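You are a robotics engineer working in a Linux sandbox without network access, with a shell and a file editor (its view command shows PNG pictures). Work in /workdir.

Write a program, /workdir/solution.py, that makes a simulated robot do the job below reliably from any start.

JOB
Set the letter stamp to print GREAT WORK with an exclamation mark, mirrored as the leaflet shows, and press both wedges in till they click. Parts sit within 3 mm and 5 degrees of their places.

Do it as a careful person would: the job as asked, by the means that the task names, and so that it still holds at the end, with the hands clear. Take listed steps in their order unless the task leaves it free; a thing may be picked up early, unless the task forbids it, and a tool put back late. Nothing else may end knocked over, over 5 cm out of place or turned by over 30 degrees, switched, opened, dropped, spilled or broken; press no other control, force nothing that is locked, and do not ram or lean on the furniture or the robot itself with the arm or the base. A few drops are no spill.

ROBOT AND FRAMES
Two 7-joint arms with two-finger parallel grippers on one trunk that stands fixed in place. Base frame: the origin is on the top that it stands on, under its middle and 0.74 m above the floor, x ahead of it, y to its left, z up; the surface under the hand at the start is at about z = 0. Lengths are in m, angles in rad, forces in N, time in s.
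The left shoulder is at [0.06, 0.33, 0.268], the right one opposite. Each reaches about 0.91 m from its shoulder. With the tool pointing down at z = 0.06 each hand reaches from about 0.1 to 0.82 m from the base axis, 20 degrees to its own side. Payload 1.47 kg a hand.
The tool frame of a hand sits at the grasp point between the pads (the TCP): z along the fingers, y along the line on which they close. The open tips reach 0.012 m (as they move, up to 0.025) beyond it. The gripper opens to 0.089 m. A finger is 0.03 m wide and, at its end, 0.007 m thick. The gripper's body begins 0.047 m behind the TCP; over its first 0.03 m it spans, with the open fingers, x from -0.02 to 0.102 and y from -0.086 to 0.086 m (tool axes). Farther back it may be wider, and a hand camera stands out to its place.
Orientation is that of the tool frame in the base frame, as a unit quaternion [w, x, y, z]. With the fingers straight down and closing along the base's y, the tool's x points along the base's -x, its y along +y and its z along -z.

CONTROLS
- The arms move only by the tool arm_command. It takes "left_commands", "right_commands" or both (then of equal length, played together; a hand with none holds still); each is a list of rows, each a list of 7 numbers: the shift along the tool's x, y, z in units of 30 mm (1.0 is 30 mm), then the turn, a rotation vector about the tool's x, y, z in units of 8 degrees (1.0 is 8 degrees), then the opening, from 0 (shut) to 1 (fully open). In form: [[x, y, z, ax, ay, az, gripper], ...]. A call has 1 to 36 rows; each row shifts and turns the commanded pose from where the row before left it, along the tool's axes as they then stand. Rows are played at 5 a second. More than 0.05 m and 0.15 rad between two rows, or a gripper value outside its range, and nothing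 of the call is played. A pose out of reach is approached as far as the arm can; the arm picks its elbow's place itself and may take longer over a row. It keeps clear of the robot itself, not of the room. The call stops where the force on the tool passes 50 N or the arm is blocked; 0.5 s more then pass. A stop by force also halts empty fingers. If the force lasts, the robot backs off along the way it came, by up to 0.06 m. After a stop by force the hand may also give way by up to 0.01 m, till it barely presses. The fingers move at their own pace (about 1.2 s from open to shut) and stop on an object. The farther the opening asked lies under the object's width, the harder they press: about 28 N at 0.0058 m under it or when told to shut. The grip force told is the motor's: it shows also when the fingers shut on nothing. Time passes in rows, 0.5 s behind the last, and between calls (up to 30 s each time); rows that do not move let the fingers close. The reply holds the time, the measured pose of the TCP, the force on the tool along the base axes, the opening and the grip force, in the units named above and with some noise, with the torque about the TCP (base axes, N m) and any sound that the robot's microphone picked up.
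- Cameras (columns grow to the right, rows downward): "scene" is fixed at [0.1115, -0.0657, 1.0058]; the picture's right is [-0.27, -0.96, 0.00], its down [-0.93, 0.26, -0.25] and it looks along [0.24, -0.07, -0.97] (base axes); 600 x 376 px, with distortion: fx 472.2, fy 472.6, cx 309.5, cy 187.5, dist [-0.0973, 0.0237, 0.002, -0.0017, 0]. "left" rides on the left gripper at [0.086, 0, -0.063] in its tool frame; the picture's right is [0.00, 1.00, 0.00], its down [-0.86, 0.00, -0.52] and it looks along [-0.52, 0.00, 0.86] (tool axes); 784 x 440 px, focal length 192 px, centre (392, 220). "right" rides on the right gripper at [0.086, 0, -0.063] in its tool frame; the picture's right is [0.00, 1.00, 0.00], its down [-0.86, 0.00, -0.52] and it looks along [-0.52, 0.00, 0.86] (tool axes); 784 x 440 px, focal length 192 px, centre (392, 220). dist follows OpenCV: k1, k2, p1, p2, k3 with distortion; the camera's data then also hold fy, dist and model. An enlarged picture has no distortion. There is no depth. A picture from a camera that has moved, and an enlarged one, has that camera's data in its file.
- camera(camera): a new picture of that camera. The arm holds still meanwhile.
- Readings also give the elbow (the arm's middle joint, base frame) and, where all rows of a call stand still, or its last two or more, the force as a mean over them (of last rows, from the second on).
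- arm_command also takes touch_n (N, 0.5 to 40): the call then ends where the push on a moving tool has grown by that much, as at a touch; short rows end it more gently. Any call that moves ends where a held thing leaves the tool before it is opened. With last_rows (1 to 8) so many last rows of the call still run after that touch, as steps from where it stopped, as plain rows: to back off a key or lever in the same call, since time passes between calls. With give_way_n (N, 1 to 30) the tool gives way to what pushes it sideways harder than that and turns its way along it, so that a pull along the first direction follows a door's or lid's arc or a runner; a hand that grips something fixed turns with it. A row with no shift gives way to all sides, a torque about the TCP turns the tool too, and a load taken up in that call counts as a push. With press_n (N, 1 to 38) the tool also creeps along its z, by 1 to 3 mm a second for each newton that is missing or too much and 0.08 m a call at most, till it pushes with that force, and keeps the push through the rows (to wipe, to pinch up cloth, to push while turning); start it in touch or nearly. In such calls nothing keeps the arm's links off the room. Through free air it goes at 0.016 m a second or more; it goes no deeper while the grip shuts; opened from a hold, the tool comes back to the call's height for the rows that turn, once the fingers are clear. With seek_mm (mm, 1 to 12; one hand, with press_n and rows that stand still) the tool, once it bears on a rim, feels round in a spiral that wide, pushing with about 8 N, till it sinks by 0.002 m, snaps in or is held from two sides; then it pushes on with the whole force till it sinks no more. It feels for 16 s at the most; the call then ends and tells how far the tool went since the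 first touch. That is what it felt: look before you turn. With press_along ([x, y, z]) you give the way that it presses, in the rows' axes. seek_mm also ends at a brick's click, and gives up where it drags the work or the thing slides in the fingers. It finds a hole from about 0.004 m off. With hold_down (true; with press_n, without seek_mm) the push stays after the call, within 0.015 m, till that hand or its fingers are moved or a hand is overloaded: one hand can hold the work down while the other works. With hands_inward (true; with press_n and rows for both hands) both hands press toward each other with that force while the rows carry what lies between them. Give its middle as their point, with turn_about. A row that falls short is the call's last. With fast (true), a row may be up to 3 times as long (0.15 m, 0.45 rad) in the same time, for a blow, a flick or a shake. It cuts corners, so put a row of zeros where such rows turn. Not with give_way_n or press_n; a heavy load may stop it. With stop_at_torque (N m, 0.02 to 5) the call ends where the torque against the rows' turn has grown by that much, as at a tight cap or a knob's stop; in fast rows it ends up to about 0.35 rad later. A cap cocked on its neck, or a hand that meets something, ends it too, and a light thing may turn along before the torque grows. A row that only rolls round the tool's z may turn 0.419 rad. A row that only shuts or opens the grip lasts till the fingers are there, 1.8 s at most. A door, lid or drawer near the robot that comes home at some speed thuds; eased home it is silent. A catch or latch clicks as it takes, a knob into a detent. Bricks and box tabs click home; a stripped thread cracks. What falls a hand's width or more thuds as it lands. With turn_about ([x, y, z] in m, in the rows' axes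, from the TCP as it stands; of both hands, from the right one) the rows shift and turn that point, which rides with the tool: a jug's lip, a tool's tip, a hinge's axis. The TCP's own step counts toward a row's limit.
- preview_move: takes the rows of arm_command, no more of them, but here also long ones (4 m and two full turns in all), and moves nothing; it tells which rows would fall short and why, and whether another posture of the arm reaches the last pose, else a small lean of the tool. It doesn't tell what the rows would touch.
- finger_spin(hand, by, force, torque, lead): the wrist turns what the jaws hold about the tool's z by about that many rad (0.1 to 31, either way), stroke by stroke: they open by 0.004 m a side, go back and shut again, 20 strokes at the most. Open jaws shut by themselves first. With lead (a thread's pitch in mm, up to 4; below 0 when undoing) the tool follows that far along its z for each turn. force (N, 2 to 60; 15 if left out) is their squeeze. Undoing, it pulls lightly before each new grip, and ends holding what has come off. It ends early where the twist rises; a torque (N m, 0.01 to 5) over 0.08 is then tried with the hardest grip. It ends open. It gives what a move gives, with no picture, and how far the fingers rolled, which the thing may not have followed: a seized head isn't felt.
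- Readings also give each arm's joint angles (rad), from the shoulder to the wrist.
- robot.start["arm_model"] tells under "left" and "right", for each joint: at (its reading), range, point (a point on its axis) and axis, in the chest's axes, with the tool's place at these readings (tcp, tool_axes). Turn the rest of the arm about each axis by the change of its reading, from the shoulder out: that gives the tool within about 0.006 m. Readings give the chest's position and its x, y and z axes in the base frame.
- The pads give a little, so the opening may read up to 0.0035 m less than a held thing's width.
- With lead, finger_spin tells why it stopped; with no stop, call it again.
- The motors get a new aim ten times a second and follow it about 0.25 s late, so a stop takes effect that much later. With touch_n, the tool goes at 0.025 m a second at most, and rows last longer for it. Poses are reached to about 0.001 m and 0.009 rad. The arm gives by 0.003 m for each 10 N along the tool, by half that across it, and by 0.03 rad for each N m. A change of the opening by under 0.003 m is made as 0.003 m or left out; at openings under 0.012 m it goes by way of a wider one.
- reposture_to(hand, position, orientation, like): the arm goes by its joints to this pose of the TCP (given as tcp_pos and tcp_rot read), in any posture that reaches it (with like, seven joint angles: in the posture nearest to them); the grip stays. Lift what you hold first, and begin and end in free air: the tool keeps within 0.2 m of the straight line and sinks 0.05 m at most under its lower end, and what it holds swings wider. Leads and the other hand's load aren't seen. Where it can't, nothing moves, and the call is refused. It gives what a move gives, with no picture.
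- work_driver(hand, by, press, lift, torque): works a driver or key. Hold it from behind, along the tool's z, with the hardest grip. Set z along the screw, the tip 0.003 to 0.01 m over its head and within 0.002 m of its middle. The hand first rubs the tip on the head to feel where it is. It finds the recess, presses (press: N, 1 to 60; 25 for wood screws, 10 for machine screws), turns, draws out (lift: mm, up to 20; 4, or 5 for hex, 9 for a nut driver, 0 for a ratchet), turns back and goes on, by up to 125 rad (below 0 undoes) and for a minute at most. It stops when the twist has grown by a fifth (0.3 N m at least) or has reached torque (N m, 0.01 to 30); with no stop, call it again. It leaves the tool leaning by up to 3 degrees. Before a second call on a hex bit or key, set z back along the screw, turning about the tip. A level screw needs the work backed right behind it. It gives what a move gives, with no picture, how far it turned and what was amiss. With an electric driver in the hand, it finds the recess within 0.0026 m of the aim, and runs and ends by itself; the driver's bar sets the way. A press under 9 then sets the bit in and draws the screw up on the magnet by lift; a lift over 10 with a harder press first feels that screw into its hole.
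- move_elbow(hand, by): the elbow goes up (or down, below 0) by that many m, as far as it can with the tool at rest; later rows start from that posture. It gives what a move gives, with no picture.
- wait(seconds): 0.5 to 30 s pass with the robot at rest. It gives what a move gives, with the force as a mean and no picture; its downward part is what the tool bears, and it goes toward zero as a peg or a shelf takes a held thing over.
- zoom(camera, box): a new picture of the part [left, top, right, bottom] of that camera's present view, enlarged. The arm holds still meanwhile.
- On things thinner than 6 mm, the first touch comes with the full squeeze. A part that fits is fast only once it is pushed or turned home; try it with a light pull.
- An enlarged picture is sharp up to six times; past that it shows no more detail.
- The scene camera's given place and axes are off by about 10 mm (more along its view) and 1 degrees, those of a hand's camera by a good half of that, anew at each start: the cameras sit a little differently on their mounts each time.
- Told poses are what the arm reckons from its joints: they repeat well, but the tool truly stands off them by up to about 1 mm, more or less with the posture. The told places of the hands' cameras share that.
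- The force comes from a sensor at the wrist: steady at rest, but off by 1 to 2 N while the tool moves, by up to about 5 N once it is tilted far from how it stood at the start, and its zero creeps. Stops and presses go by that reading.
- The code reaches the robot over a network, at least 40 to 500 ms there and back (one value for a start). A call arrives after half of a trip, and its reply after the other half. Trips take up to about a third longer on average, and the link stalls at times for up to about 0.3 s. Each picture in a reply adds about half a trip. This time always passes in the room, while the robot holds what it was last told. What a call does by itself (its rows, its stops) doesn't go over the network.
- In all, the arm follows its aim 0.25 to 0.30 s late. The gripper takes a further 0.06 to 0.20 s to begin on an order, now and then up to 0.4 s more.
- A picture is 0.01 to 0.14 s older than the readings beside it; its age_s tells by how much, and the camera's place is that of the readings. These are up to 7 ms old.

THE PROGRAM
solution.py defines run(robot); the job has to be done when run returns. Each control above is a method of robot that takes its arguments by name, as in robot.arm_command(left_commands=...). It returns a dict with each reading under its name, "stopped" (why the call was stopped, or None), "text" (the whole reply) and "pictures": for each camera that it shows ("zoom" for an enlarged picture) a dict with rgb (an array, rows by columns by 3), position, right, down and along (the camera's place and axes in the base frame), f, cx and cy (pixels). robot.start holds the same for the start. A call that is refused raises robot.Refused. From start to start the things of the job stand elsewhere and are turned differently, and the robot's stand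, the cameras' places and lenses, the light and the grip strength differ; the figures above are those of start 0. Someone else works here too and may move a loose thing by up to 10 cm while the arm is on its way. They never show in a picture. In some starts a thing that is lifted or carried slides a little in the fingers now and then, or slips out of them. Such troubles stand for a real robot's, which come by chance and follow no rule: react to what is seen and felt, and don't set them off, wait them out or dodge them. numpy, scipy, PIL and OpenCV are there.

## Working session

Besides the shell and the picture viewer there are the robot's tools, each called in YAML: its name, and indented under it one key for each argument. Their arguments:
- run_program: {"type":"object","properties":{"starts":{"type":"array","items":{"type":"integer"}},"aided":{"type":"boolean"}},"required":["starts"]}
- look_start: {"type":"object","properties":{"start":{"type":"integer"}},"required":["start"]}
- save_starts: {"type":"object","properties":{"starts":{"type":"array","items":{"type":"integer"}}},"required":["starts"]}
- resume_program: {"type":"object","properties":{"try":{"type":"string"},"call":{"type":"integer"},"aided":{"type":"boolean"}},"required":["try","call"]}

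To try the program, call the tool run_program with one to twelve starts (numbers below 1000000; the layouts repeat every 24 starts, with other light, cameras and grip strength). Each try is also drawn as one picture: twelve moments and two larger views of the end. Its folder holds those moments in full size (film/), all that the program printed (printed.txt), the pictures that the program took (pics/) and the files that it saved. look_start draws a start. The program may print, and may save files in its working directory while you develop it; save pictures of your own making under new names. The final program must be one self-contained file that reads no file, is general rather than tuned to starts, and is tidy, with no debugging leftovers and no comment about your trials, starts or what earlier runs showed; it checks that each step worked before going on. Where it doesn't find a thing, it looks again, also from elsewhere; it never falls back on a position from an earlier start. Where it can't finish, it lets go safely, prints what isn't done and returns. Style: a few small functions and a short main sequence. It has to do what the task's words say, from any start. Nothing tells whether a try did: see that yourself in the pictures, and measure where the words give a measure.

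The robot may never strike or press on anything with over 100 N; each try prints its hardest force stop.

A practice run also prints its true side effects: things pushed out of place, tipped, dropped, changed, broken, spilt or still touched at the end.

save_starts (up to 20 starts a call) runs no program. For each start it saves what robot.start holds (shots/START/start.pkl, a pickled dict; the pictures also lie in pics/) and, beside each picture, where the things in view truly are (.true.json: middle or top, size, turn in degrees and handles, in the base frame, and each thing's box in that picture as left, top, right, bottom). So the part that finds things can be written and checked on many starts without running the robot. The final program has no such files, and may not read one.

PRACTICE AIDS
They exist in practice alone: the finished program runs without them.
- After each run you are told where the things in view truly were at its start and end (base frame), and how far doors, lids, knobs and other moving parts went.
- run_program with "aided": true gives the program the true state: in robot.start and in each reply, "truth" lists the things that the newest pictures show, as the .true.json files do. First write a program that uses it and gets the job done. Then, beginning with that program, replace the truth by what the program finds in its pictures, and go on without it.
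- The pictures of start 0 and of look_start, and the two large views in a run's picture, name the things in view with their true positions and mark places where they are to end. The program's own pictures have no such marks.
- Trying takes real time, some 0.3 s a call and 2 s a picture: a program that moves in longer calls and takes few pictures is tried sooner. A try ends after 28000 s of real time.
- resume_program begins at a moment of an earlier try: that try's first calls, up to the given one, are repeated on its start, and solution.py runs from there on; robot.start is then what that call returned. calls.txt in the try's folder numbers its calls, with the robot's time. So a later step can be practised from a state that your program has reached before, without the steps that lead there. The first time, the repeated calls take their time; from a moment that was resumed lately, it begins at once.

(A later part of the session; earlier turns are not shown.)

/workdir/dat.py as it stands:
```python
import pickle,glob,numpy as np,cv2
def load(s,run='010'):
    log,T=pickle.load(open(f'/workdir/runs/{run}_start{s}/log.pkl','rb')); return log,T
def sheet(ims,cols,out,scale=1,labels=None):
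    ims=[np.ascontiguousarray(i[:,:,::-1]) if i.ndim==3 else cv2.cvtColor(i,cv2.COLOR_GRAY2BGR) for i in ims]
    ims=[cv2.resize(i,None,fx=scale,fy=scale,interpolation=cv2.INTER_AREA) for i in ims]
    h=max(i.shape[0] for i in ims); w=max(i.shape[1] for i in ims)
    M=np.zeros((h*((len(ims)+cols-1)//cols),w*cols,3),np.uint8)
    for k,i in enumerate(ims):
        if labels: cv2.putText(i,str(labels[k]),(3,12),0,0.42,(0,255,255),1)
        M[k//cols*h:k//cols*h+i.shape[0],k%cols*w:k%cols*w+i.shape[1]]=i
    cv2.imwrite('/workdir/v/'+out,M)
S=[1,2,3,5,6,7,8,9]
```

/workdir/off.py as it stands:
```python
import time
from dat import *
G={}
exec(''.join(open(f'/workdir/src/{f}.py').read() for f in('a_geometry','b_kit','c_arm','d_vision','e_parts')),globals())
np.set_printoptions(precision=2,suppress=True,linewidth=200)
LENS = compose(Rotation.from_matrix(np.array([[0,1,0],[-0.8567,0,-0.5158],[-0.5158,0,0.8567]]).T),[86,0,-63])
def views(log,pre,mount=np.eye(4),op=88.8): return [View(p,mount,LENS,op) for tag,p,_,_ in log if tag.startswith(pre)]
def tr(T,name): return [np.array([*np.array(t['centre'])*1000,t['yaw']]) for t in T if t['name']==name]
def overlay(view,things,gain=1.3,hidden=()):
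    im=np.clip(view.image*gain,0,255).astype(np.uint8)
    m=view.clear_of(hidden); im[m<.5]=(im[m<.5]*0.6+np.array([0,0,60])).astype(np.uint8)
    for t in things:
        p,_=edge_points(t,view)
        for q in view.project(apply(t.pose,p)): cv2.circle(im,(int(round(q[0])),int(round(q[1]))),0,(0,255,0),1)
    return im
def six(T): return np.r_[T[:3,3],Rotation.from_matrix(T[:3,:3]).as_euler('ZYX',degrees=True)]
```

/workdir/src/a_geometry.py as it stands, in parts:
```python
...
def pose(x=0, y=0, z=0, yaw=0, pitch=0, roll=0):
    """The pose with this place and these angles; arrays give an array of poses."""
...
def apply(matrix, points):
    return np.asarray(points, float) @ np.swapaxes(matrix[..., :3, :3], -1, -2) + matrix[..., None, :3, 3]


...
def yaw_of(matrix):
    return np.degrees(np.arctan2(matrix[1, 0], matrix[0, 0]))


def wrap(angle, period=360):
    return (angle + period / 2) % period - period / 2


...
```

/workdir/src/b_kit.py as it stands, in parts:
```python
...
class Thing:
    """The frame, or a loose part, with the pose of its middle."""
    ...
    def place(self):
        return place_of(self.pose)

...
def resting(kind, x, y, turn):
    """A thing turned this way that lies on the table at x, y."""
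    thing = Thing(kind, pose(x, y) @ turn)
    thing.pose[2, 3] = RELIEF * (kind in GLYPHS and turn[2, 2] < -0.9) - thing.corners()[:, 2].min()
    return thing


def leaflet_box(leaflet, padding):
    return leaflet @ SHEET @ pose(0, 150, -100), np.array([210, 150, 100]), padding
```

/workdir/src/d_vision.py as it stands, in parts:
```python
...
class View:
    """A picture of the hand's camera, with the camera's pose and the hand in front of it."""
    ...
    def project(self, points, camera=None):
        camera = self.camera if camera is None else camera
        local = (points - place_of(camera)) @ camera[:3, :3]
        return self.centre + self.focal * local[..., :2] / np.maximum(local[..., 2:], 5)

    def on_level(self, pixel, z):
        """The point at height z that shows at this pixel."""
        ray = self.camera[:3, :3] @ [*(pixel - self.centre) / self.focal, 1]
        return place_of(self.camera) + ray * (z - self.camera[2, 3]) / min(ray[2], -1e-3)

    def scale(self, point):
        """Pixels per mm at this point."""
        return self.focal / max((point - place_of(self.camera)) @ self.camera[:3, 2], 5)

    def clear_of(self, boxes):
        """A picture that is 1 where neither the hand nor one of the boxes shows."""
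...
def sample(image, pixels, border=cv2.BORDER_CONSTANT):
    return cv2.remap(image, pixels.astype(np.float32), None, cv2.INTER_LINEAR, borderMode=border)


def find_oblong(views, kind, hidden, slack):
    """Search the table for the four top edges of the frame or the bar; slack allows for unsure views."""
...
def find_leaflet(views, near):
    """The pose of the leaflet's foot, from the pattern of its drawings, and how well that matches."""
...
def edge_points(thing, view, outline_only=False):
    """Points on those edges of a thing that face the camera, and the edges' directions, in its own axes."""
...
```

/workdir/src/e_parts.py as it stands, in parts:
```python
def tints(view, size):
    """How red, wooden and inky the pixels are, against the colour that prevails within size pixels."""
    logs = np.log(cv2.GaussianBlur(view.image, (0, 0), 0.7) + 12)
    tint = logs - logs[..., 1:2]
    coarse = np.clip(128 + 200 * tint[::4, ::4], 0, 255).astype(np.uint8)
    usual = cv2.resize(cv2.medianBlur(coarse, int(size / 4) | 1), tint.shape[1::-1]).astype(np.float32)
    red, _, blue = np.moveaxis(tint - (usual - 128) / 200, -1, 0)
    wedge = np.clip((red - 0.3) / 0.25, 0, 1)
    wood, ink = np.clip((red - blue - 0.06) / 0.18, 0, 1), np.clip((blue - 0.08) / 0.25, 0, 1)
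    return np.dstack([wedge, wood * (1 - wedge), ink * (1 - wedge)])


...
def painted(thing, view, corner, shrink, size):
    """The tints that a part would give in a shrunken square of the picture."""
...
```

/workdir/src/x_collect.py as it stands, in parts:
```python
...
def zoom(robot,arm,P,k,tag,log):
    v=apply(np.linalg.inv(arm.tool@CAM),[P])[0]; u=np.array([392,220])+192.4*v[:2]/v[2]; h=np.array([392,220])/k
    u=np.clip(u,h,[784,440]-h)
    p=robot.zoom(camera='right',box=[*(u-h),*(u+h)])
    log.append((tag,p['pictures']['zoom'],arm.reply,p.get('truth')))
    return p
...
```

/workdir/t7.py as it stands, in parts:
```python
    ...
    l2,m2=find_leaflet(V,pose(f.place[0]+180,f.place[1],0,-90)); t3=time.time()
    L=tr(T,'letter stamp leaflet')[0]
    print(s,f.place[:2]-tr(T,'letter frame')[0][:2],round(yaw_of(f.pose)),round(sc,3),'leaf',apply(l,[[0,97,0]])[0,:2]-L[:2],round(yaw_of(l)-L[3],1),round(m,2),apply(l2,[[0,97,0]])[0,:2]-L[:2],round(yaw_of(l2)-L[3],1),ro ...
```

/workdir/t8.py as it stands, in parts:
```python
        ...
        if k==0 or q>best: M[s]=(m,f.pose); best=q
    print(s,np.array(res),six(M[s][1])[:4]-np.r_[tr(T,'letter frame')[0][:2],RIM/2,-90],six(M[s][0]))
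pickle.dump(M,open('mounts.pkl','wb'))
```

```bash
cd /workdir && cat >> src/e_parts.py <<'EOF'


def likely_parts(view, near, reach, kinds, rests):
    """For each kind and way of resting, the part within reach of a place that best explains the tints."""
    shrink, size = 0.6 * view.scale(near), 100
    margin = round(reach / 0.6)
    corner = view.project(near) - shrink * size / 2
    pixels = corner + shrink * (np.stack(np.meshgrid(*[np.arange(-margin, size + margin)] * 2), -1))
    seen = sample(tints(view, 250) * view.clear_of([])[..., None], pixels)
    seen, found = cv2.GaussianBlur(seen, (0, 0), 1), []
    for kind, rest in product(kinds, rests):
        tries = []
        for yaw in range(0, 360, 8):
            thing = resting(kind, *near[:2], pose(yaw=yaw) @ rest)
            picture = cv2.GaussianBlur(painted(thing, view, corner, shrink, size), (0, 0), 1)
            _, score, _, peak = cv2.minMaxLoc(cv2.matchTemplate(seen, picture, cv2.TM_CCORR) / np.linalg.norm(picture))
            tries.append((score, peak, thing))
        score, peak, thing = max(tries, key=lambda entry: entry[0])
        thing.pose[:3, 3] = view.on_level(view.project(thing.place) + shrink * (np.array(peak) - margin), thing.place[2])
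        found.append((score, thing))
    return sorted(found, key=lambda entry: -entry[0])
EOF
cat > t11.py <<'EOF'
from off import *
M=pickle.load(open('mounts.pkl','rb')); ims=[]; rng=np.random.default_rng(1)
ON_TABLE=(4,4,0,6,0,0)
for s in S:
    log,T=load(s)
    for (tag,p,_,_),v in zip([l for l in log if l[0].startswith('part')],views(log,'part',M[s][0])):
        name=tag.split(':')[1]
        if 'block' not in name: continue
        P=np.array(tag.split(':')[2].strip('[]').split(),float); t=[t for t in T if t['name']==name and np.hypot(*(np.array(t['centre'])*1000-P)[:2])<1][0]
        kind=name.split()[1].upper() if 'letter' in name else '!'
        t0=time.time()
        L=likely_parts(v,P+[*rng.normal(size=2)*6,0],20,list(GLYPHS),[pose()]); t1=time.time()
        q=[fit(th,[v],ON_TABLE) for _,th in L[:3]]
        th=L[0][1]; e=th.place-P
        flag='' if th.kind==kind and np.argmax(q)==0 and L[0][0]>1.05*L[1][0] else '<<<<'
        print(s,tag[:5],kind,[f'{x.kind}{sc:.1f}' for sc,x in L[:3]],np.array(q),e[:2],round(wrap(yaw_of(th.pose)-t['yaw'],360),1),round(t1-t0,1),round(time.time()-t1,1),flag)
EOF
python3 t11.py
```

```text
1 part0 E ['E31.4', 'R27.0', 'G24.9'] [0.61 0.49 0.29] [-0.7   0.07] 1.9 1.5 0.0 
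1 part0 R ['R36.4', 'E33.0', 'K32.6'] [0.71 0.55 0.51] [-0.68  0.05] -0.3 1.5 0.0 
1 part0 K ['K32.3', 'R28.9', 'E26.4'] [0.68 0.61 0.58] [-0.25 -0.9 ] -0.0 1.5 0.0 
1 part1 G ['G30.6', 'O29.0', 'R24.1'] [0.59 0.54 0.37] [0.54 0.76] 0.9 1.4 0.0 
1 part1 A ['A39.9', 'R34.9', 'K34.6'] [0.68 0.4  0.32] [ 0.01 -0.48] 0.7 1.4 0.0 
1 part1 O ['O45.1', 'G43.2', 'R39.9'] [0.67 0.5  0.37] [-1.11 -1.48] 178.9 1.4 0.0 <<<<
1 part1 ! ['!35.4', 'T29.8', 'R28.4'] [0.65 0.3  0.41] [-0.44 -0.89] 0.1 1.4 0.0 
1 part2 R ['R36.6', 'K32.9', 'E32.6'] [0.66 0.41 0.35] [ 1.33 -0.04] 1.7 1.4 0.0 
1 part2 W ['W44.1', 'R38.5', 'E38.5'] [0.68 0.47 0.33] [ 1.11 -1.37] 0.4 1.4 0.0 
1 part3 T ['T28.0', '!22.2', 'R20.1'] [0.67 0.33 0.42] [ 0.79 -0.26] 1.0 1.4 0.0 
2 part0 G ['G32.5', 'O31.3', 'R26.9'] [0.77 0.58 0.49] [ 0.31 -0.45] -0.1 1.4 0.0 <<<<
2 part0 E ['E29.3', 'R25.3', 'G23.6'] [0.76 0.47 0.29] [ 0.05 -0.16] -0.8 1.4 0.0 
2 part0 A ['A36.6', 'K31.7', 'R31.5'] [0.69 0.52 0.52] [0.09 0.28] -0.7 1.4 0.0 
2 part1 T ['T42.0', '!39.0', 'E35.9'] [0.6  0.48 0.57] [-0.02 -0.14] 0.1 1.4 0.0 
2 part1 ! ['!29.7', 'T24.7', 'R22.7'] [0.73 0.27 0.39] [0.23 0.57] 1.1 1.4 0.0 
2 part2 W ['W41.1', 'K33.8', 'R33.7'] [0.78 0.36 0.46] [ 0.01 -0.07] -0.3 1.3 0.0 
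2 part2 O ['O39.8', 'G38.1', 'R35.4'] [0.67 0.57 0.46] [ 0.05 -0.19] -0.4 1.4 0.0 <<<<
2 part2 K ['K35.8', 'R32.1', 'E29.5'] [0.77 0.48 0.35] [-0.12  0.13] 0.1 1.4 0.0 
2 part3 R ['R30.3', 'K26.3', 'E25.7'] [0.73 0.41 0.51] [-0.29  0.37] 0.6 1.4 0.1 
2 part3 R ['R33.3', 'K29.2', 'E28.7'] [0.7  0.43 0.39] [0.05 0.23] -0.2 1.3 0.0 
3 part1 G ['G45.4', 'O44.4', 'R41.0'] [0.66 0.67 0.51] [ 0.81 -0.47] 0.4 1.3 0.0 <<<<
3 part1 A ['A40.7', 'K35.8', 'R35.1'] [0.66 0.43 0.38] [ 0.5  -0.96] -1.1 1.4 0.0 
3 part1 W ['W37.8', 'A29.4', 'G29.2'] [0.7  0.25 0.3 ] [-0.5  -0.13] 0.4 1.3 0.0 
3 part1 O ['O30.1', 'G28.6', 'R22.7'] [0.62 0.5  0.38] [ 0.48 -0.29] -1.3 1.4 0.0 
3 part2 R ['R42.1', 'E39.0', 'K38.5'] [0.68 0.58 0.51] [0.94 0.46] -0.7 1.4 0.0 
3 part2 T ['T42.5', '!36.6', 'A35.0'] [0.7  0.32 0.4 ] [0.6  0.75] -1.3 1.4 0.0 
3 part2 R ['R39.6', 'E36.3', 'K35.8'] [0.81 0.56 0.57] [0.81 0.58] 0.9 1.4 0.0 
3 part3 E ['E28.3', 'R23.4', 'G21.5'] [0.79 0.44 0.35] [-0.25  0.73] -0.1 1.5 0.0 
3 part3 K ['K35.3', 'R31.7', 'E29.6'] [0.7  0.44 0.32] [-0.77  1.14] 0.1 1.5 0.0 
3 part3 ! ['!25.7', 'T20.6', 'R17.9'] [0.5  0.26 0.23] [-0.32  0.47] -0.1 1.3 0.0 
5 part0 G ['G37.4', 'O36.3', 'R32.5'] [0.73 0.66 0.44] [-0.35 -0.35] -0.1 1.4 0.0 <<<<
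5 part0 W ['W42.3', 'G35.9', 'A35.8'] [0.71 0.39 0.55] [-0.31  0.75] -0.8 1.5 0.0 
5 part0 R ['R47.6', 'E44.4', 'K44.0'] [0.6  0.51 0.46] [-0.59 -0.05] -0.1 1.4 0.0 
5 part0 K ['K35.0', 'R31.5', 'A30.6'] [0.7  0.56 0.36] [ 0.49 -0.57] -1.1 1.4 0.0 
5 part0 E ['E40.2', 'R36.5', 'K34.5'] [0.67 0.51 0.31] [0.69 0.13] 0.8 1.4 0.0 
5 part1 R ['R42.5', 'E39.3', 'K38.7'] [0.73 0.54 0.45] [-0.18 -0.36] -0.2 1.4 0.0 
5 part1 O ['O39.3', 'G37.8', 'R33.1'] [0.66 0.43 0.46] [ 0.19 -0.46] -179.2 1.4 0.0 <<<<
5 part1 ! ['!28.6', 'T23.0', 'R20.6'] [0.66 0.33 0.33] [-0.05 -0.4 ] 0.6 1.4 0.0 
5 part2 A ['A44.2', 'K40.9', 'R40.4'] [0.74 0.3  0.42] [0.44 0.58] 0.6 1.4 0.0 
5 part3 T ['T30.3', 'E24.6', 'A24.1'] [0.62 0.52 0.34] [ 0.37 -0.06] 0.1 1.4 0.0 
6 part0 G ['G40.8', 'O39.5', 'R35.2'] [0.67 0.49 0.42] [ 0.24 -0.07] 0.1 1.4 0.0 <<<<
6 part0 E ['E31.0', 'R27.1', 'G25.3'] [0.79 0.51 0.34] [-0.39  0.03] 0.1 1.4 0.0 
6 part0 K ['K33.7', 'R29.6', 'A27.2'] [0.74 0.46 0.47] [0.28 0.07] -0.4 1.4 0.0 
6 part1 A ['A40.4', 'K35.0', 'R34.9'] [0.73 0.49 0.5 ] [-1.21  0.9 ] -0.2 1.4 0.0 
6 part1 T ['T35.9', '!31.9', 'E28.9'] [0.74 0.47 0.62] [-0.79  0.27] -0.6 1.4 0.0 
6 part1 O ['O41.4', 'G40.0', 'R36.7'] [0.74 0.59 0.48] [-1.49 -0.01] 179.2 1.4 0.0 <<<<
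6 part1 R ['R37.8', 'K34.0', 'E33.3'] [0.81 0.51 0.52] [-1.36 -0.57] -0.5 1.4 0.0 
6 part2 ! ['!35.4', 'T30.9', 'R29.6'] [0.7  0.41 0.41] [ 0.01 -0.58] 0.8 1.4 0.0 
6 part3 R ['R30.1', 'K25.9', 'E25.9'] [0.81 0.53 0.57] [-1.03 -0.06] 0.7 1.4 0.0 
6 part3 W ['W38.1', 'E30.6', 'A30.6'] [0.76 0.3  0.38] [ 0.04 -0.65] 0.5 1.4 0.0 
7 part0 E ['E40.9', 'R36.7', 'K35.0'] [0.6  0.39 0.44] [-1.04 -0.35] 0.9 1.4 0.0 
7 part0 W ['W40.1', 'K33.3', 'G32.9'] [0.74 0.25 0.26] [1.05 0.12] -0.2 1.5 0.0 
7 part1 R ['R36.0', 'E32.4', 'K31.8'] [0.64 0.49 0.38] [ 0.16 -0.77] -0.3 1.4 0.0 
7 part1 O ['O42.7', 'G41.4', 'R37.7'] [0.68 0.47 0.5 ] [ 0.93 -0.12] -0.7 1.4 0.0 <<<<
7 part1 ! ['!30.1', 'T24.8', 'R23.9'] [0.61 0.23 0.32] [ 0.23 -0.51] 0.3 1.5 0.0 
7 part2 G ['G40.6', 'O39.9', 'E36.0'] [0.66 0.4  0.28] [0.99 0.39] 0.2 1.5 0.0 <<<<
7 part2 A ['A44.9', 'K40.2', 'R39.9'] [0.67 0.43 0.17] [1.13 0.08] -0.1 1.5 0.0 
7 part2 T ['T36.0', '!31.9', 'E28.7'] [0.61 0.39 0.51] [1.39 0.43] 0.2 1.5 0.0 
7 part3 R ['R39.1', 'E36.1', 'K35.1'] [0.74 0.57 0.61] [0.72 1.1 ] -0.3 1.4 0.0 
7 part3 K ['K31.1', 'R27.0', 'A24.4'] [0.77 0.45 0.4 ] [0.38 0.83] -0.6 1.4 0.0 
8 part0 G ['G34.2', 'O33.2', 'R29.2'] [0.69 0.69 0.52] [ 0.48 -1.69] 0.3 1.3 0.0 <<<<
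8 part0 A ['A32.4', 'K26.9', 'R26.0'] [0.61 0.33 0.33] [ 0.38 -1.36] -0.3 1.3 0.0 
8 part1 E ['E28.7', 'R24.1', 'G22.8'] [0.62 0.42 0.41] [ 0.07 -0.46] -0.8 1.3 0.0 
8 part1 T ['T45.2', '!42.4', 'K39.7'] [0.66 0.28 0.45] [ 0.82 -1.26] 0.5 1.3 0.0 
8 part1 W ['W45.2', 'K38.1', 'A38.0'] [0.7 0.3 0.3] [-0.02 -1.57] -0.2 1.2 0.0 
8 part1 K ['K36.5', 'R32.5', 'A30.1'] [0.73 0.38 0.45] [ 0.44 -0.79] 0.4 1.2 0.0 
8 part2 R ['R34.7', 'E31.4', 'K30.6'] [0.77 0.58 0.51] [ 1.37 -0.44] 0.6 1.2 0.0 
8 part2 O ['O37.8', 'G36.4', 'R31.1'] [0.74 0.54 0.37] [ 0.34 -0.1 ] -0.7 1.3 0.0 <<<<
8 part2 ! ['!40.1', 'T34.8', 'R33.2'] [0.63 0.27 0.43] [ 0.97 -1.27] -0.3 1.3 0.0 
8 part3 R ['R33.3', 'K29.0', 'E29.0'] [0.74 0.56 0.59] [ 0.32 -0.46] 0.2 1.3 0.0 
9 part0 E ['E32.1', 'R28.1', 'G26.1'] [0.76 0.22 0.26] [-1.15 -0.86] -0.2 1.2 0.0 
9 part0 A ['A41.4', 'K36.4', 'R36.1'] [0.64 0.38 0.22] [-1.39 -1.15] -0.8 1.2 0.0 
9 part0 W ['W35.2', 'A27.6', 'R27.3'] [0.71 0.38 0.49] [-1.19 -1.02] 0.1 1.2 0.0 
9 part1 G ['G36.8', 'O35.6', 'R31.8'] [0.67 0.51 0.45] [-0.86  0.33] 0.7 1.1 0.0 <<<<
9 part1 R ['R42.6', 'E39.6', 'K38.6'] [0.63 0.47 0.44] [-0.5  -1.98] -0.8 1.2 0.0 
9 part1 T ['T45.1', '!41.9', 'R39.7'] [0.65 0.25 0.36] [-0.54 -1.96] -0.7 1.1 0.0 
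9 part2 O ['O46.5', 'G45.0', 'R41.9'] [0.6  0.4  0.45] [ 0.38 -0.28] -0.4 1.2 0.0 <<<<
9 part2 ! ['!37.9', 'T32.2', 'R30.2'] [0.6  0.21 0.37] [-1.43 -1.47] -0.7 1.3 0.0 
9 part3 R ['R31.3', 'K27.0', 'E26.7'] [0.69 0.38 0.44] [-1.39  0.1 ] 0.9 1.3 0.0 
9 part3 K ['K32.5', 'R28.1', 'A26.1'] [0.74 0.38 0.38] [-0.53 -0.33] 0.0 1.2 0.0 
```

```bash
cd /workdir && python3 - <<'EOF'
s=open('src/e_parts.py').read()
i=s.index('def likely_parts')
s=s[:i]+'''def likely_parts(view, near, reach, kinds, rests):
    """Parts within reach of a place that would explain the tints there, with their scores, the best first."""
    cell, size, weights = 0.75, 72, np.float32([1, 0.7, 1.3])
    shrink, margin = cell * view.scale(near), round(reach / cell)
    corner = view.project(near) - shrink * size / 2
    pixels = corner + shrink * np.stack(np.meshgrid(*[np.arange(-margin, size + margin)] * 2), -1)
    seen = cv2.GaussianBlur(sample(tints(view, 250) * view.clear_of([])[..., None], pixels), (0, 0), 0.7) * weights
    found = []
    for kind, rest, quarter in product(kinds, rests, range(0, 360, 90)):
        tries = []
        for yaw in range(quarter, quarter + 90, 9):
            thing = resting(kind, *near[:2], pose(yaw=yaw) @ rest)
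            picture = cv2.GaussianBlur(painted(thing, view, corner, shrink, size), (0, 0), 0.7) * weights
            norm = np.linalg.norm(picture)
            _, score, _, peak = cv2.minMaxLoc(cv2.matchTemplate(seen, picture, cv2.TM_CCORR) / norm)
            window = seen[peak[1]:peak[1] + size, peak[0]:peak[0] + size]
            around = cv2.dilate(picture.sum(2), np.ones((11, 11))) > 0
            tries.append((score / max(np.linalg.norm(window[around]), norm / 3), peak, thing))
        score, peak, thing = max(tries, key=lambda entry: entry[0])
        thing.pose[:3, 3] = view.on_level(view.project(thing.place) + shrink * (np.array(peak) - margin), thing.place[2])
        found.append((score, thing))
    return sorted(found, key=lambda entry: -entry[0])
'''
open('src/e_parts.py','w').write(s)
EOF
cat > t11.py <<'EOF'
from off import *
M=pickle.load(open('mounts.pkl','rb')); ims=[]; rng=np.random.default_rng(1)
ON_TABLE=(3,3,0,6,0,0); out=[]
for s in S:
    log,T=load(s); W={}
    for (tag,p,_,_),v in zip([l for l in log if l[0].startswith('part')],views(log,'part',M[s][0])):
        name=tag.split(':')[1]
        P=np.array(tag.split(':')[2].strip('[]').split(),float); t=[t for t in T if t['name']==name and np.hypot(*(np.array(t['centre'])*1000-P)[:2])<1][0]
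        if 'wedge' in name: W.setdefault((*P,t['yaw']),[]).append(v)
        if 'block' not in name: continue
        kind=name.split()[1].upper() if 'letter' in name else '!'
        L=likely_parts(v,P+[*rng.normal(size=2)*6,0],20,list(GLYPHS),[pose()])[:6]
        q=[fit(th,[v],ON_TABLE) for _,th in L]
        tot=[sc+0.25*qq for (sc,_),qq in zip(L,q)]
        good=[th.kind==kind and abs(wrap(yaw_of(th.pose)-t['yaw'],180 if kind=='O' else 360))<10 for _,th in L]
        g=max([(x,sc,qq) for x,gd,(sc,_),qq in zip(tot,good,L,q) if gd]); b=max([(x,sc,qq) for x,gd,(sc,_),qq in zip(tot,good,L,q) if not gd])
        out.append((g[0]-b[0],g[1]-b[1],g[1],g[2]))
    for (x,y,z,yaw),V in W.items():
        L=likely_parts(V[0],np.array([x,y,z]),20,['wedge'],[pose(pitch=90),pose(),pose(roll=90)])[:8]
        r=[]
        for sc,th in L:
            q1=[fit(Thing('wedge',th.pose.copy()),[v],ON_TABLE) for v in V]
            up=th.pose[:3,2]; r.append((round(wrap(np.degrees(np.arctan2(up[1],up[0]))-yaw)) if abs(th.pose[2,0])>.9 else 'x',round(sc,2),np.round(q1,2).tolist()))
        print(s,r[:5])
out=np.array(out); print(np.sort(out,0)[:6]); print(np.median(out,0))
EOF
time python3 t11.py | sed 's/np.float32//g'
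```

```text
1 [(0, (0.97), [0.46, 0.42]), (-180, (0.97), [0.68, 0.46]), (90, (0.97), [0.48, 0.39]), (-90, (0.97), [0.4, 0.21]), ('x', (0.95), [0.18, 0.22])]
1 [(93, (0.97), [0.56]), (-87, (0.97), [0.52]), (3, (0.97), [0.63]), (-177, (0.97), [0.78]), ('x', (0.87), [0.26])]
2 [(-87, (0.97), [0.64]), (3, (0.97), [0.71]), (93, (0.97), [0.65]), (-177, (0.97), [0.79]), ('x', (0.87), [0.2])]
2 [(-91, (0.97), [0.69]), (-1, (0.97), [0.63]), (89, (0.97), [0.49]), (179, (0.97), [0.66]), ('x', (0.86), [0.16])]
3 [(87, (0.98), [0.48, 0.41, 0.48]), (-93, (0.98), [0.49, 0.38, 0.39]), (-3, (0.98), [0.51, 0.39, 0.39]), (177, (0.97), [0.45, 0.65, 0.71]), ('x', (0.85), [0.1, 0.08, 0.08])]
3 [(-93, (0.95), [0.42, 0.45]), (177, (0.95), [0.67, 0.66]), (-3, (0.95), [0.46, 0.35]), (87, (0.95), [0.44, 0.54]), ('x', (0.9), [0.13, 0.13])]
5 [(90, (0.96), [0.51, 0.4]), (-180, (0.96), [0.65, 0.71]), (-90, (0.96), [0.39, 0.38]), (0, (0.96), [0.5, 0.56]), ('x', (0.9), [0.16, 0.14])]
5 [(95, (0.98), [0.48]), (-175, (0.98), [0.55]), (-85, (0.98), [0.51]), (5, (0.97), [0.45]), ('x', (0.85), [0.16])]
6 [(-180, (0.96), [0.74, 0.8]), (0, (0.96), [0.51, 0.61]), (-90, (0.96), [0.51, 0.5]), (90, (0.96), [0.43, 0.55]), ('x', (0.89), [0.21, 0.18])]
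6 [(-92, (0.96), [0.68, 0.41, 0.42]), (88, (0.96), [0.57, 0.4, 0.55]), (178, (0.96), [0.62, 0.72, 0.75]), (-2, (0.96), [0.55, 0.59, 0.44]), ('x', (0.87), [0.09, 0.16, 0.17])]
7 [(0, (0.98), [0.75]), (90, (0.98), [0.6]), (-180, (0.98), [0.74]), (-90, (0.98), [0.71]), ('x', (0.86), [0.44])]
7 [(89, (0.97), [0.58]), (-91, (0.97), [0.54]), (-1, (0.97), [0.58]), (179, (0.96), [0.65]), ('x', (0.87), [0.18])]
8 [(-176, (0.96), [0.55, 0.68]), (-5, (0.95), [0.42, 0.4]), (-95, (0.95), [0.48, 0.34]), (94, (0.95), [0.54, 0.47]), ('x', (0.87), [0.15, 0.13])]
8 [(179, (0.96), [0.71, 0.62]), (-1, (0.96), [0.45, 0.44]), (89, (0.96), [0.56, 0.38]), (-91, (0.95), [0.57, 0.42]), ('x', (0.88), [0.14, 0.1])]
9 [(-2, (0.96), [0.41, 0.58]), (88, (0.96), [0.51, 0.37]), (-92, (0.95), [0.31, 0.36]), (178, (0.95), [0.62, 0.75]), ('x', (0.89), [0.17, 0.14])]
9 [(179, (0.96), [0.63, 0.64]), (-91, (0.96), [0.41, 0.36]), (-1, (0.96), [0.42, 0.49]), (89, (0.96), [0.47, 0.42]), ('x', (0.88), [0.12, 0.09])]
[[0.01 0.01 0.94 0.57]
 [0.01 0.01 0.94 0.57]
 [0.01 0.01 0.94 0.59]
 [0.02 0.01 0.94 0.61]
 [0.02 0.01 0.95 0.61]
 [0.03 0.02 0.95 0.62]]
[0.16 0.12 0.96 0.69]
real	1m19.904s
user	1m19.597s
sys	0m0.412s
```

```bash
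cd /workdir && cat > t12.py <<'EOF'
from off import *
M=pickle.load(open('mounts.pkl','rb')); ims=[]
for s in S:
    log,T=load(s); V=views(log,'mid',M[s][0]); fr=Thing('frame',M[s][1])
    lf,q=find_leaflet(V[:3],fr.pose@pose(0,180,-RIM/2))
    t=tr(T,'line bar')[0]; hid=[fr.box(3),leaflet_box(lf,2)]
    r=[]
    for k,vs in enumerate([[v] for v in V]+[V]):
        b,sc=find_oblong(vs,'bar',hid,3)
        r.append((round(np.hypot(*(b.place-t[:3])[:2])),round(wrap(yaw_of(b.pose)-t[3],180)),round(float(sc),3)))
    Z=[View(p,M[s][0],LENS,88.8) for tag,p,_,_ in log if 'line bar' in tag]
    q=[]
    for z in Z:
        bb=Thing('bar',b.pose.copy()); q.append((round(fit(bb,[z],(4,4,0,3,0,0),hid,(5,3,2.5,1.2,.7)),2),*np.round(bb.place[:2]-t[:2],1).tolist(),round(wrap(yaw_of(bb.pose)-t[3],180),1)))
    ims.append(overlay(z,[bb],hidden=hid))
    print(s,t,r,q,six(lf)[[0,1,3]]-six(fr.pose)[[0,1,3]])
sheet(ims,4,'m1.png',.55)
EOF
time python3 t12.py | sed 's/np.float64//g'; ls runs/00[2-4]*/pics | head -50
```

```text
1 [ 434. -102.    7.   94.] [(421, -4, 0.046), (2, 0, 0.076), (438, 86, 0.052), (420, -40, 0.044), (2, 2, 0.08)] [((0.66), -0.3, 0.9, (0.6)), ((0.55), 0.3, 1.6, (0.8))] [184.     1.19   0.  ]
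2 [416.  81.   7.  57.] [(575, 33, 0.041), (4, -1, 0.081), (2, -1, 0.093), (431, -23, 0.041), (3, -1, 0.113)] [((0.39), -0.4, -0.6, (-0.3)), ((0.35), -0.8, 0.1, (-0.6))] [180.     4.04   0.5 ]
3 [361. 147.   7. 173.] [(657, -83, 0.037), (17, 1, 0.049), (3, -1, 0.055), (403, 33, 0.047), (15, 1, 0.056)] [((0.33), 0.5, -15.9, (0.3)), ((0.38), 2.0, -15.3, (0.3)), ((0.32), -1.6, -15.7, (0.3))] [190.53  13.05  -0.5 ]
5 [339.  -8.   7. -19.] [(704, -63, 0.031), (2, -1, 0.064), (2, -1, 0.07), (228, 23, 0.051), (1, -1, 0.079)] [((0.38), 0.1, -0.0, (-0.4)), ((0.36), -0.4, 1.0, (-0.6)), ((0.29), -0.8, -0.5, (0.4))] [185.53 -35.9   -2.5 ]
6 [ 440.   74.    7. -154.] [(639, 64, 0.046), (2, 0, 0.081), (2, 0, 0.091), (410, 58, 0.043), (2, 0, 0.109)] [((0.34), -1.9, 0.0, (0.3)), ((0.62), -1.3, 0.5, (0.4))] [191.98   7.12   0.  ]
7 [315. 131.   7. 146.] [(647, -56, 0.035), (20, 0, 0.046), (3, 0, 0.083), (3, 0, 0.049), (3, 0, 0.079)] [((0.32), 0.7, -1.1, (-0.1)), ((0.37), 0.9, -0.0, (-0.1)), ((0.36), -0.4, -1.3, (-0.0))] [180.01  25.02   1.  ]
8 [ 195. -244.    7.  104.] [(494, -14, 0.046), (421, -12, 0.029), (299, 70, 0.038), (4, 0, 0.058), (2, 0, 0.081)] [((0.92), -0.3, -0.3, (0.2))] [182.5   -0.09   0.5 ]
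9 [133. -98.   7.  20.] [(661, 70, 0.042), (421, -20, 0.037), (1, 0, 0.05), (2, 0, 0.09), (1, 0, 0.089)] [((0.36), -0.2, -0.2, (0.0)), ((0.31), -0.7, -0.6, (-0.0))] [188.03  31.82   2.  ]
runs/002_start0/pics:
000_left.json
000_left.png
000_right.json
000_right.png
000_scene.json
000_scene.png
003_right.json
003_right.png
004_zoom.json
004_zoom.png
006_zoom.json
006_zoom.png
007_zoom.json
007_zoom.png
008_zoom.json
008_zoom.png
009_zoom.json
009_zoom.png

runs/003_start0/pics:
000_left.json
000_left.png
000_right.json
000_right.png
000_scene.json
000_scene.png
003_right.json
003_right.png
004_zoom.json
004_zoom.png
006_right.json
006_right.png
007_zoom.json
007_zoom.png
008_right.json
008_right.png
009_zoom.json
009_zoom.png
013_right.json
013_right.png

runs/004_start0/pics:
000_left.json
000_left.png
000_right.json
000_right.png
000_scene.json
000_scene.png
003_right.json
real	0m46.163s
user	0m51.929s
sys	0m4.164s
```

View /workdir/v/m1.png

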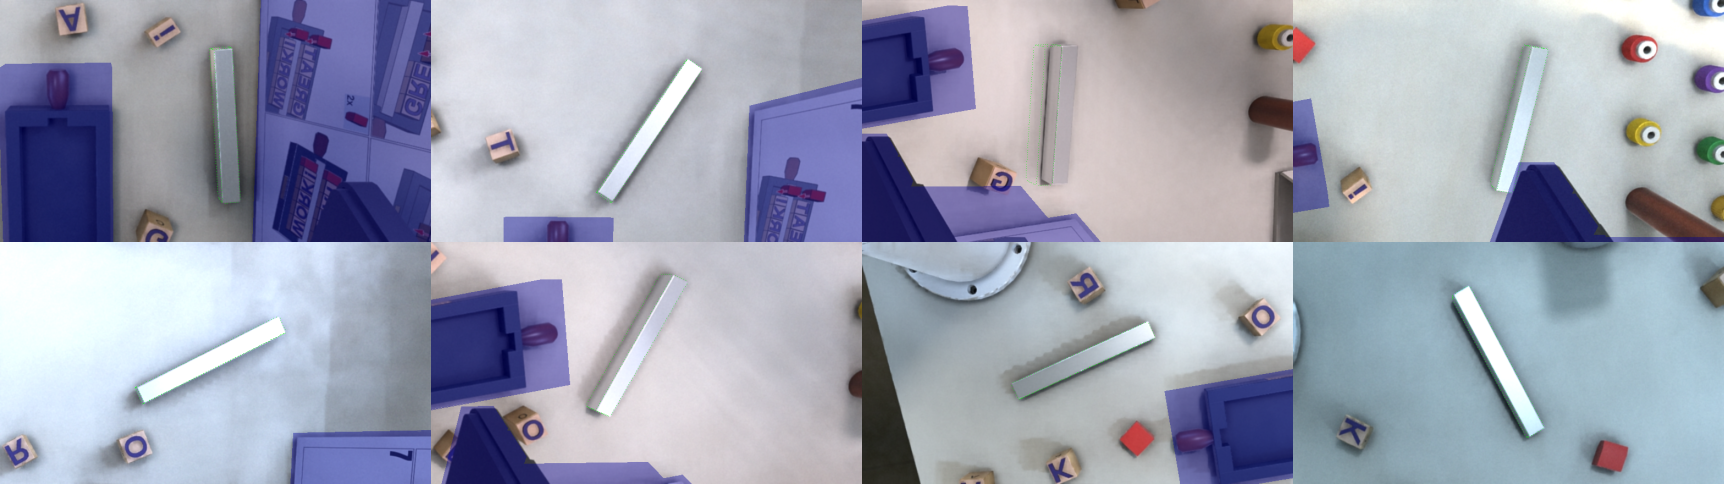

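```bash
cd /workdir && cat > t13.py <<'EOF'
from off import *
M=pickle.load(open('mounts.pkl','rb')); ims=[]
for s in (2,3,5,7,9,6):
    log,T=load(s); t=tr(T,'line bar')[0]
    if s==2: print([x for x in T if x['name'] in('line bar','letter stamp leaflet')][:2])
    print(s,[x['centre'] for x in T if x['name']=='letter stamp leaflet'],tr(T,'letter frame'))
    Z=[View(p,M[s][0],LENS,88.8) for tag,p,_,_ in log if 'line bar' in tag]; P=[p for tag,p,_,_ in log if 'line bar' in tag]
    for z,p in list(zip(Z,P))[:2]:
        bb=resting('bar',t[0],t[1],pose(yaw=t[3])); fit(bb,[z],(4,4,0,3,0,0),(),(3,2.5,1.2,.7))
        c=z.project(apply(bb.pose,[[50,0,0]]))[0].astype(int); c=np.clip(c,60,[724,380])
        im=cv2.resize(p['rgb'][c[1]-60:c[1]+60,c[0]-60:c[0]+60],None,fx=3.5,fy=3.5,interpolation=cv2.INTER_CUBIC)
        for q in z.project(apply(bb.pose,edge_points(bb,z)[0])): cv2.circle(im,tuple(np.round((q-c+60+.5)*3.5-.5).astype(int).tolist()),1,(0,160,0),-1)
        ims.append(im)
sheet(ims,4,'m1.png',1)
EOF
python3 t13.py
```

```text
[{'name': 'line bar', 'centre': [0.416, 0.081, 0.007], 'size': [0.139, 0.016, 0.014], 'yaw': 57.0, 'tilt': 0, 'foot_top_z': [0.0, 0.014]}, {'name': 'letter stamp leaflet', 'centre': [0.609, -0.11, 0.133], 'size': [0.42, 0.193, 0.265], 'yaw': -90.0, 'tilt': 0, 'foot_top_z': [0.0, 0.265]}]
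2 [[0.609, -0.11, 0.133]] [array([ 335., -110.,   12.,  -90.])]
3 [[0.57, -0.052, 0.133]] [array([285., -60.,  12., -90.])]
5 [[0.612, -0.346, 0.133]] [array([ 335., -310.,   12.,  -90.])]
7 [[0.56, -0.038, 0.133]] [array([285., -60.,  12., -90.])]
9 [[0.617, -0.079, 0.133]] [array([ 335., -110.,   12.,  -90.])]
6 [[0.62, -0.206, 0.133]] [array([ 335., -210.,   12.,  -90.])]
```

View /workdir/v/m1.png

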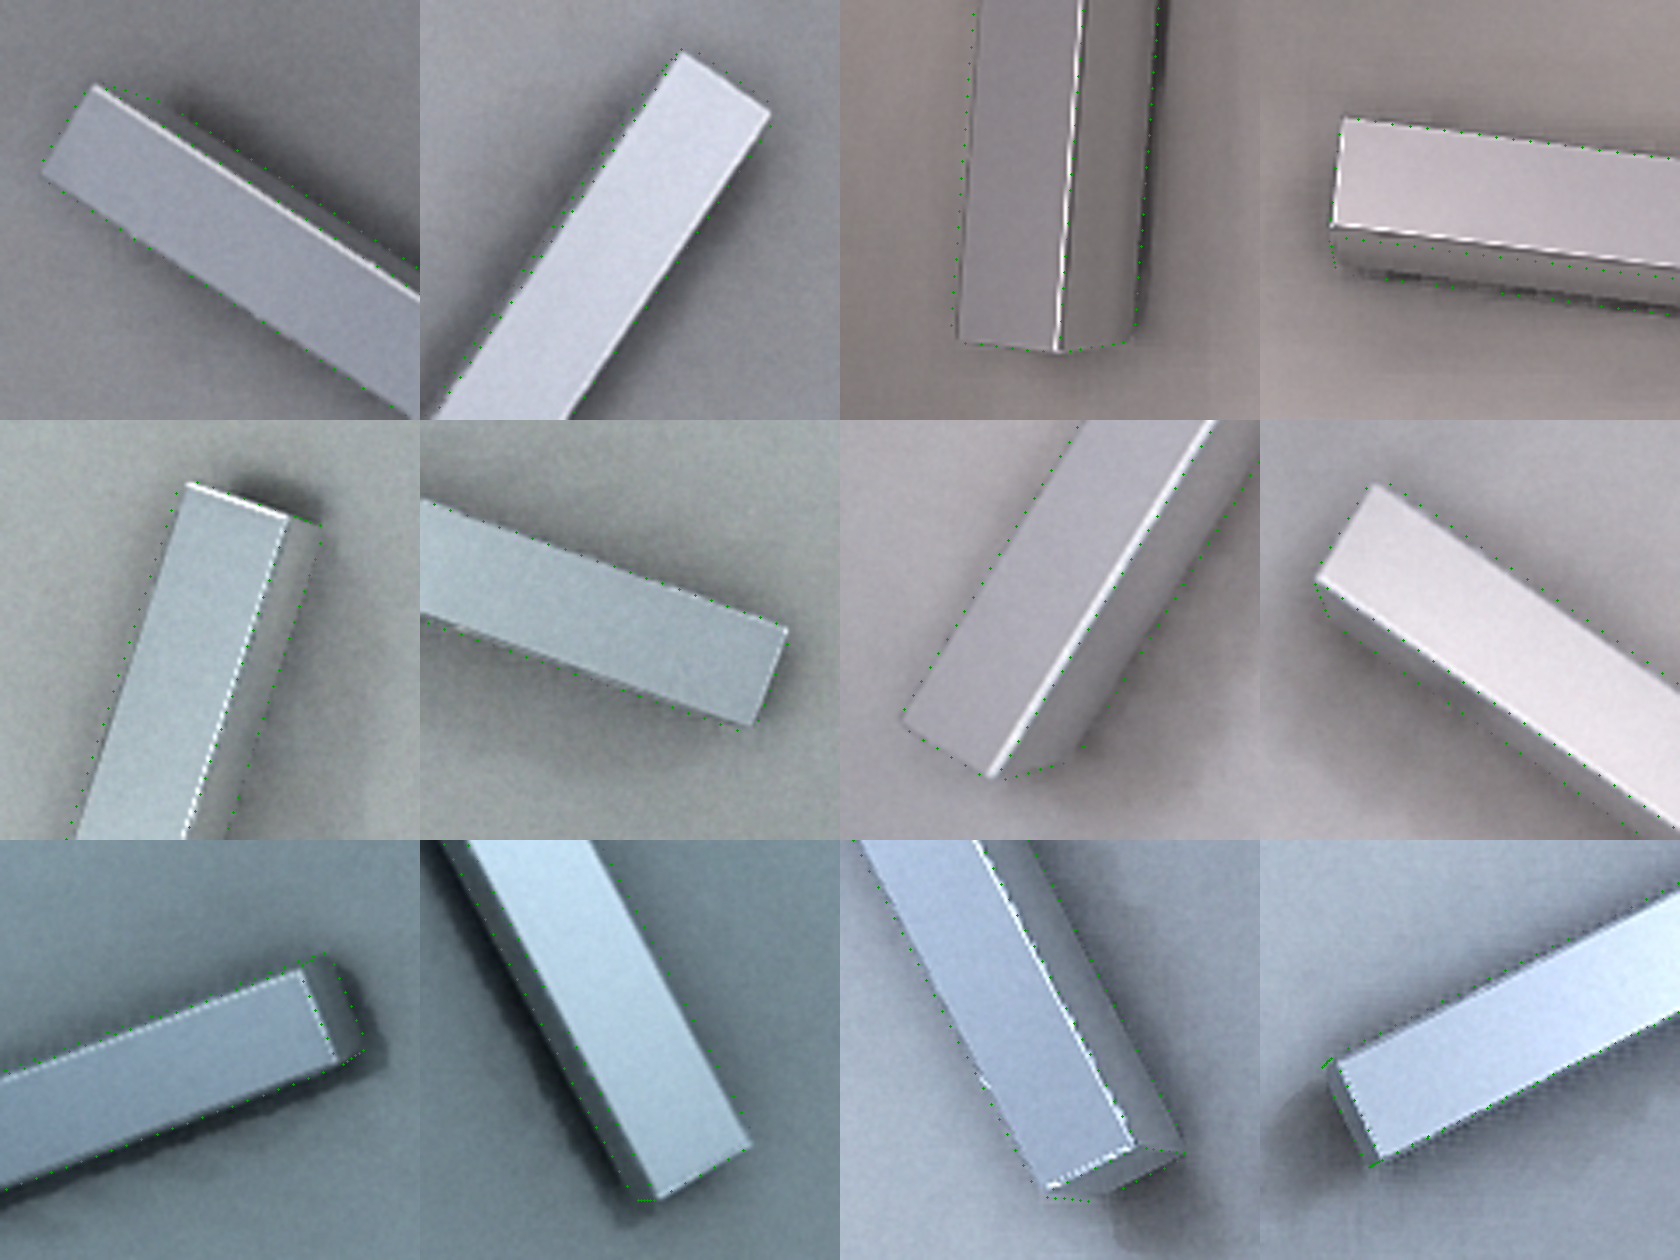

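```bash
cd /workdir && python3 - <<'EOF'
import glob,cv2
from dat import *
fs=sorted(glob.glob('runs/00[234]*/pics/*zoom.png')); ims=[cv2.imread(f)[:,:,::-1] for f in fs]
sheet(ims,6,'m1.png',.33,labels=[f[5:8]+f[-13:-9] for f in fs])
EOF
```

```text
(no output)
```

View /workdir/v/m1.png

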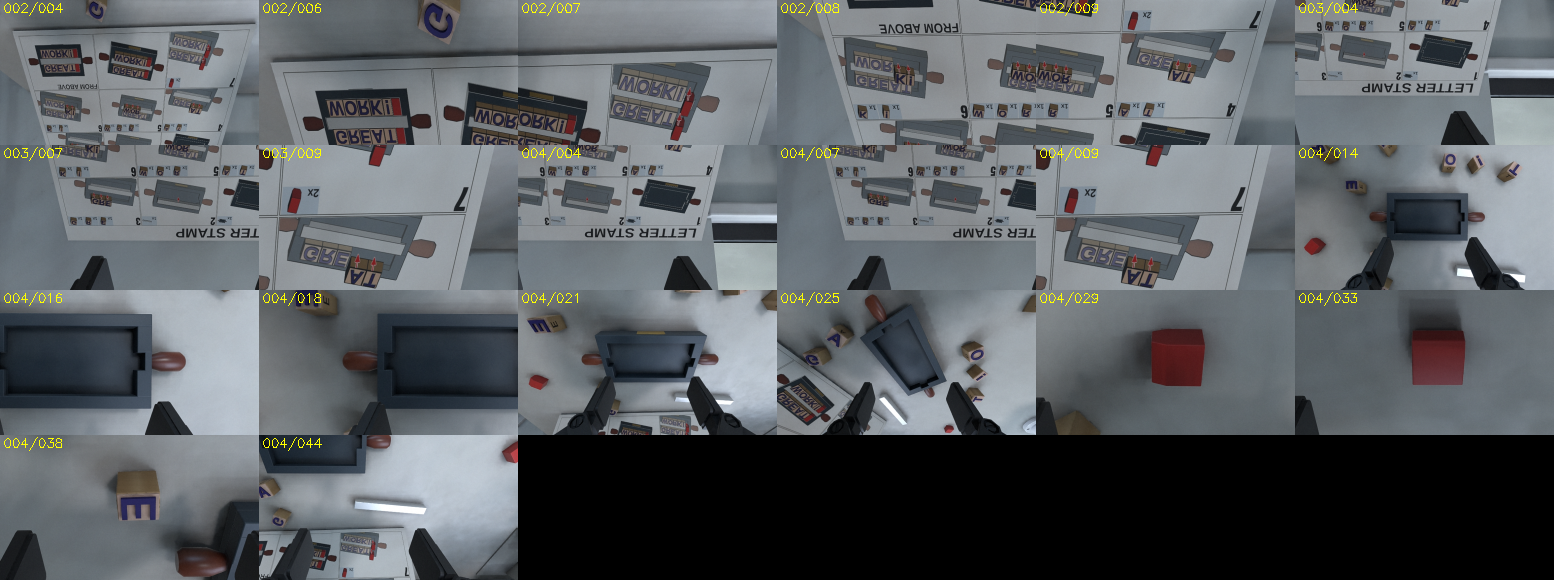

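```bash
cd /workdir && python3 - <<'EOF'
import cv2
im=cv2.imread('runs/002_start0/pics/006_zoom.png')[250:440,120:540]
im=cv2.resize(im,None,fx=4,fy=4,interpolation=cv2.INTER_CUBIC); im=cv2.convertScaleAbs(im,alpha=2.0)
cv2.imwrite('v/m1.png',im)
EOF
```

```text
(no output)
```

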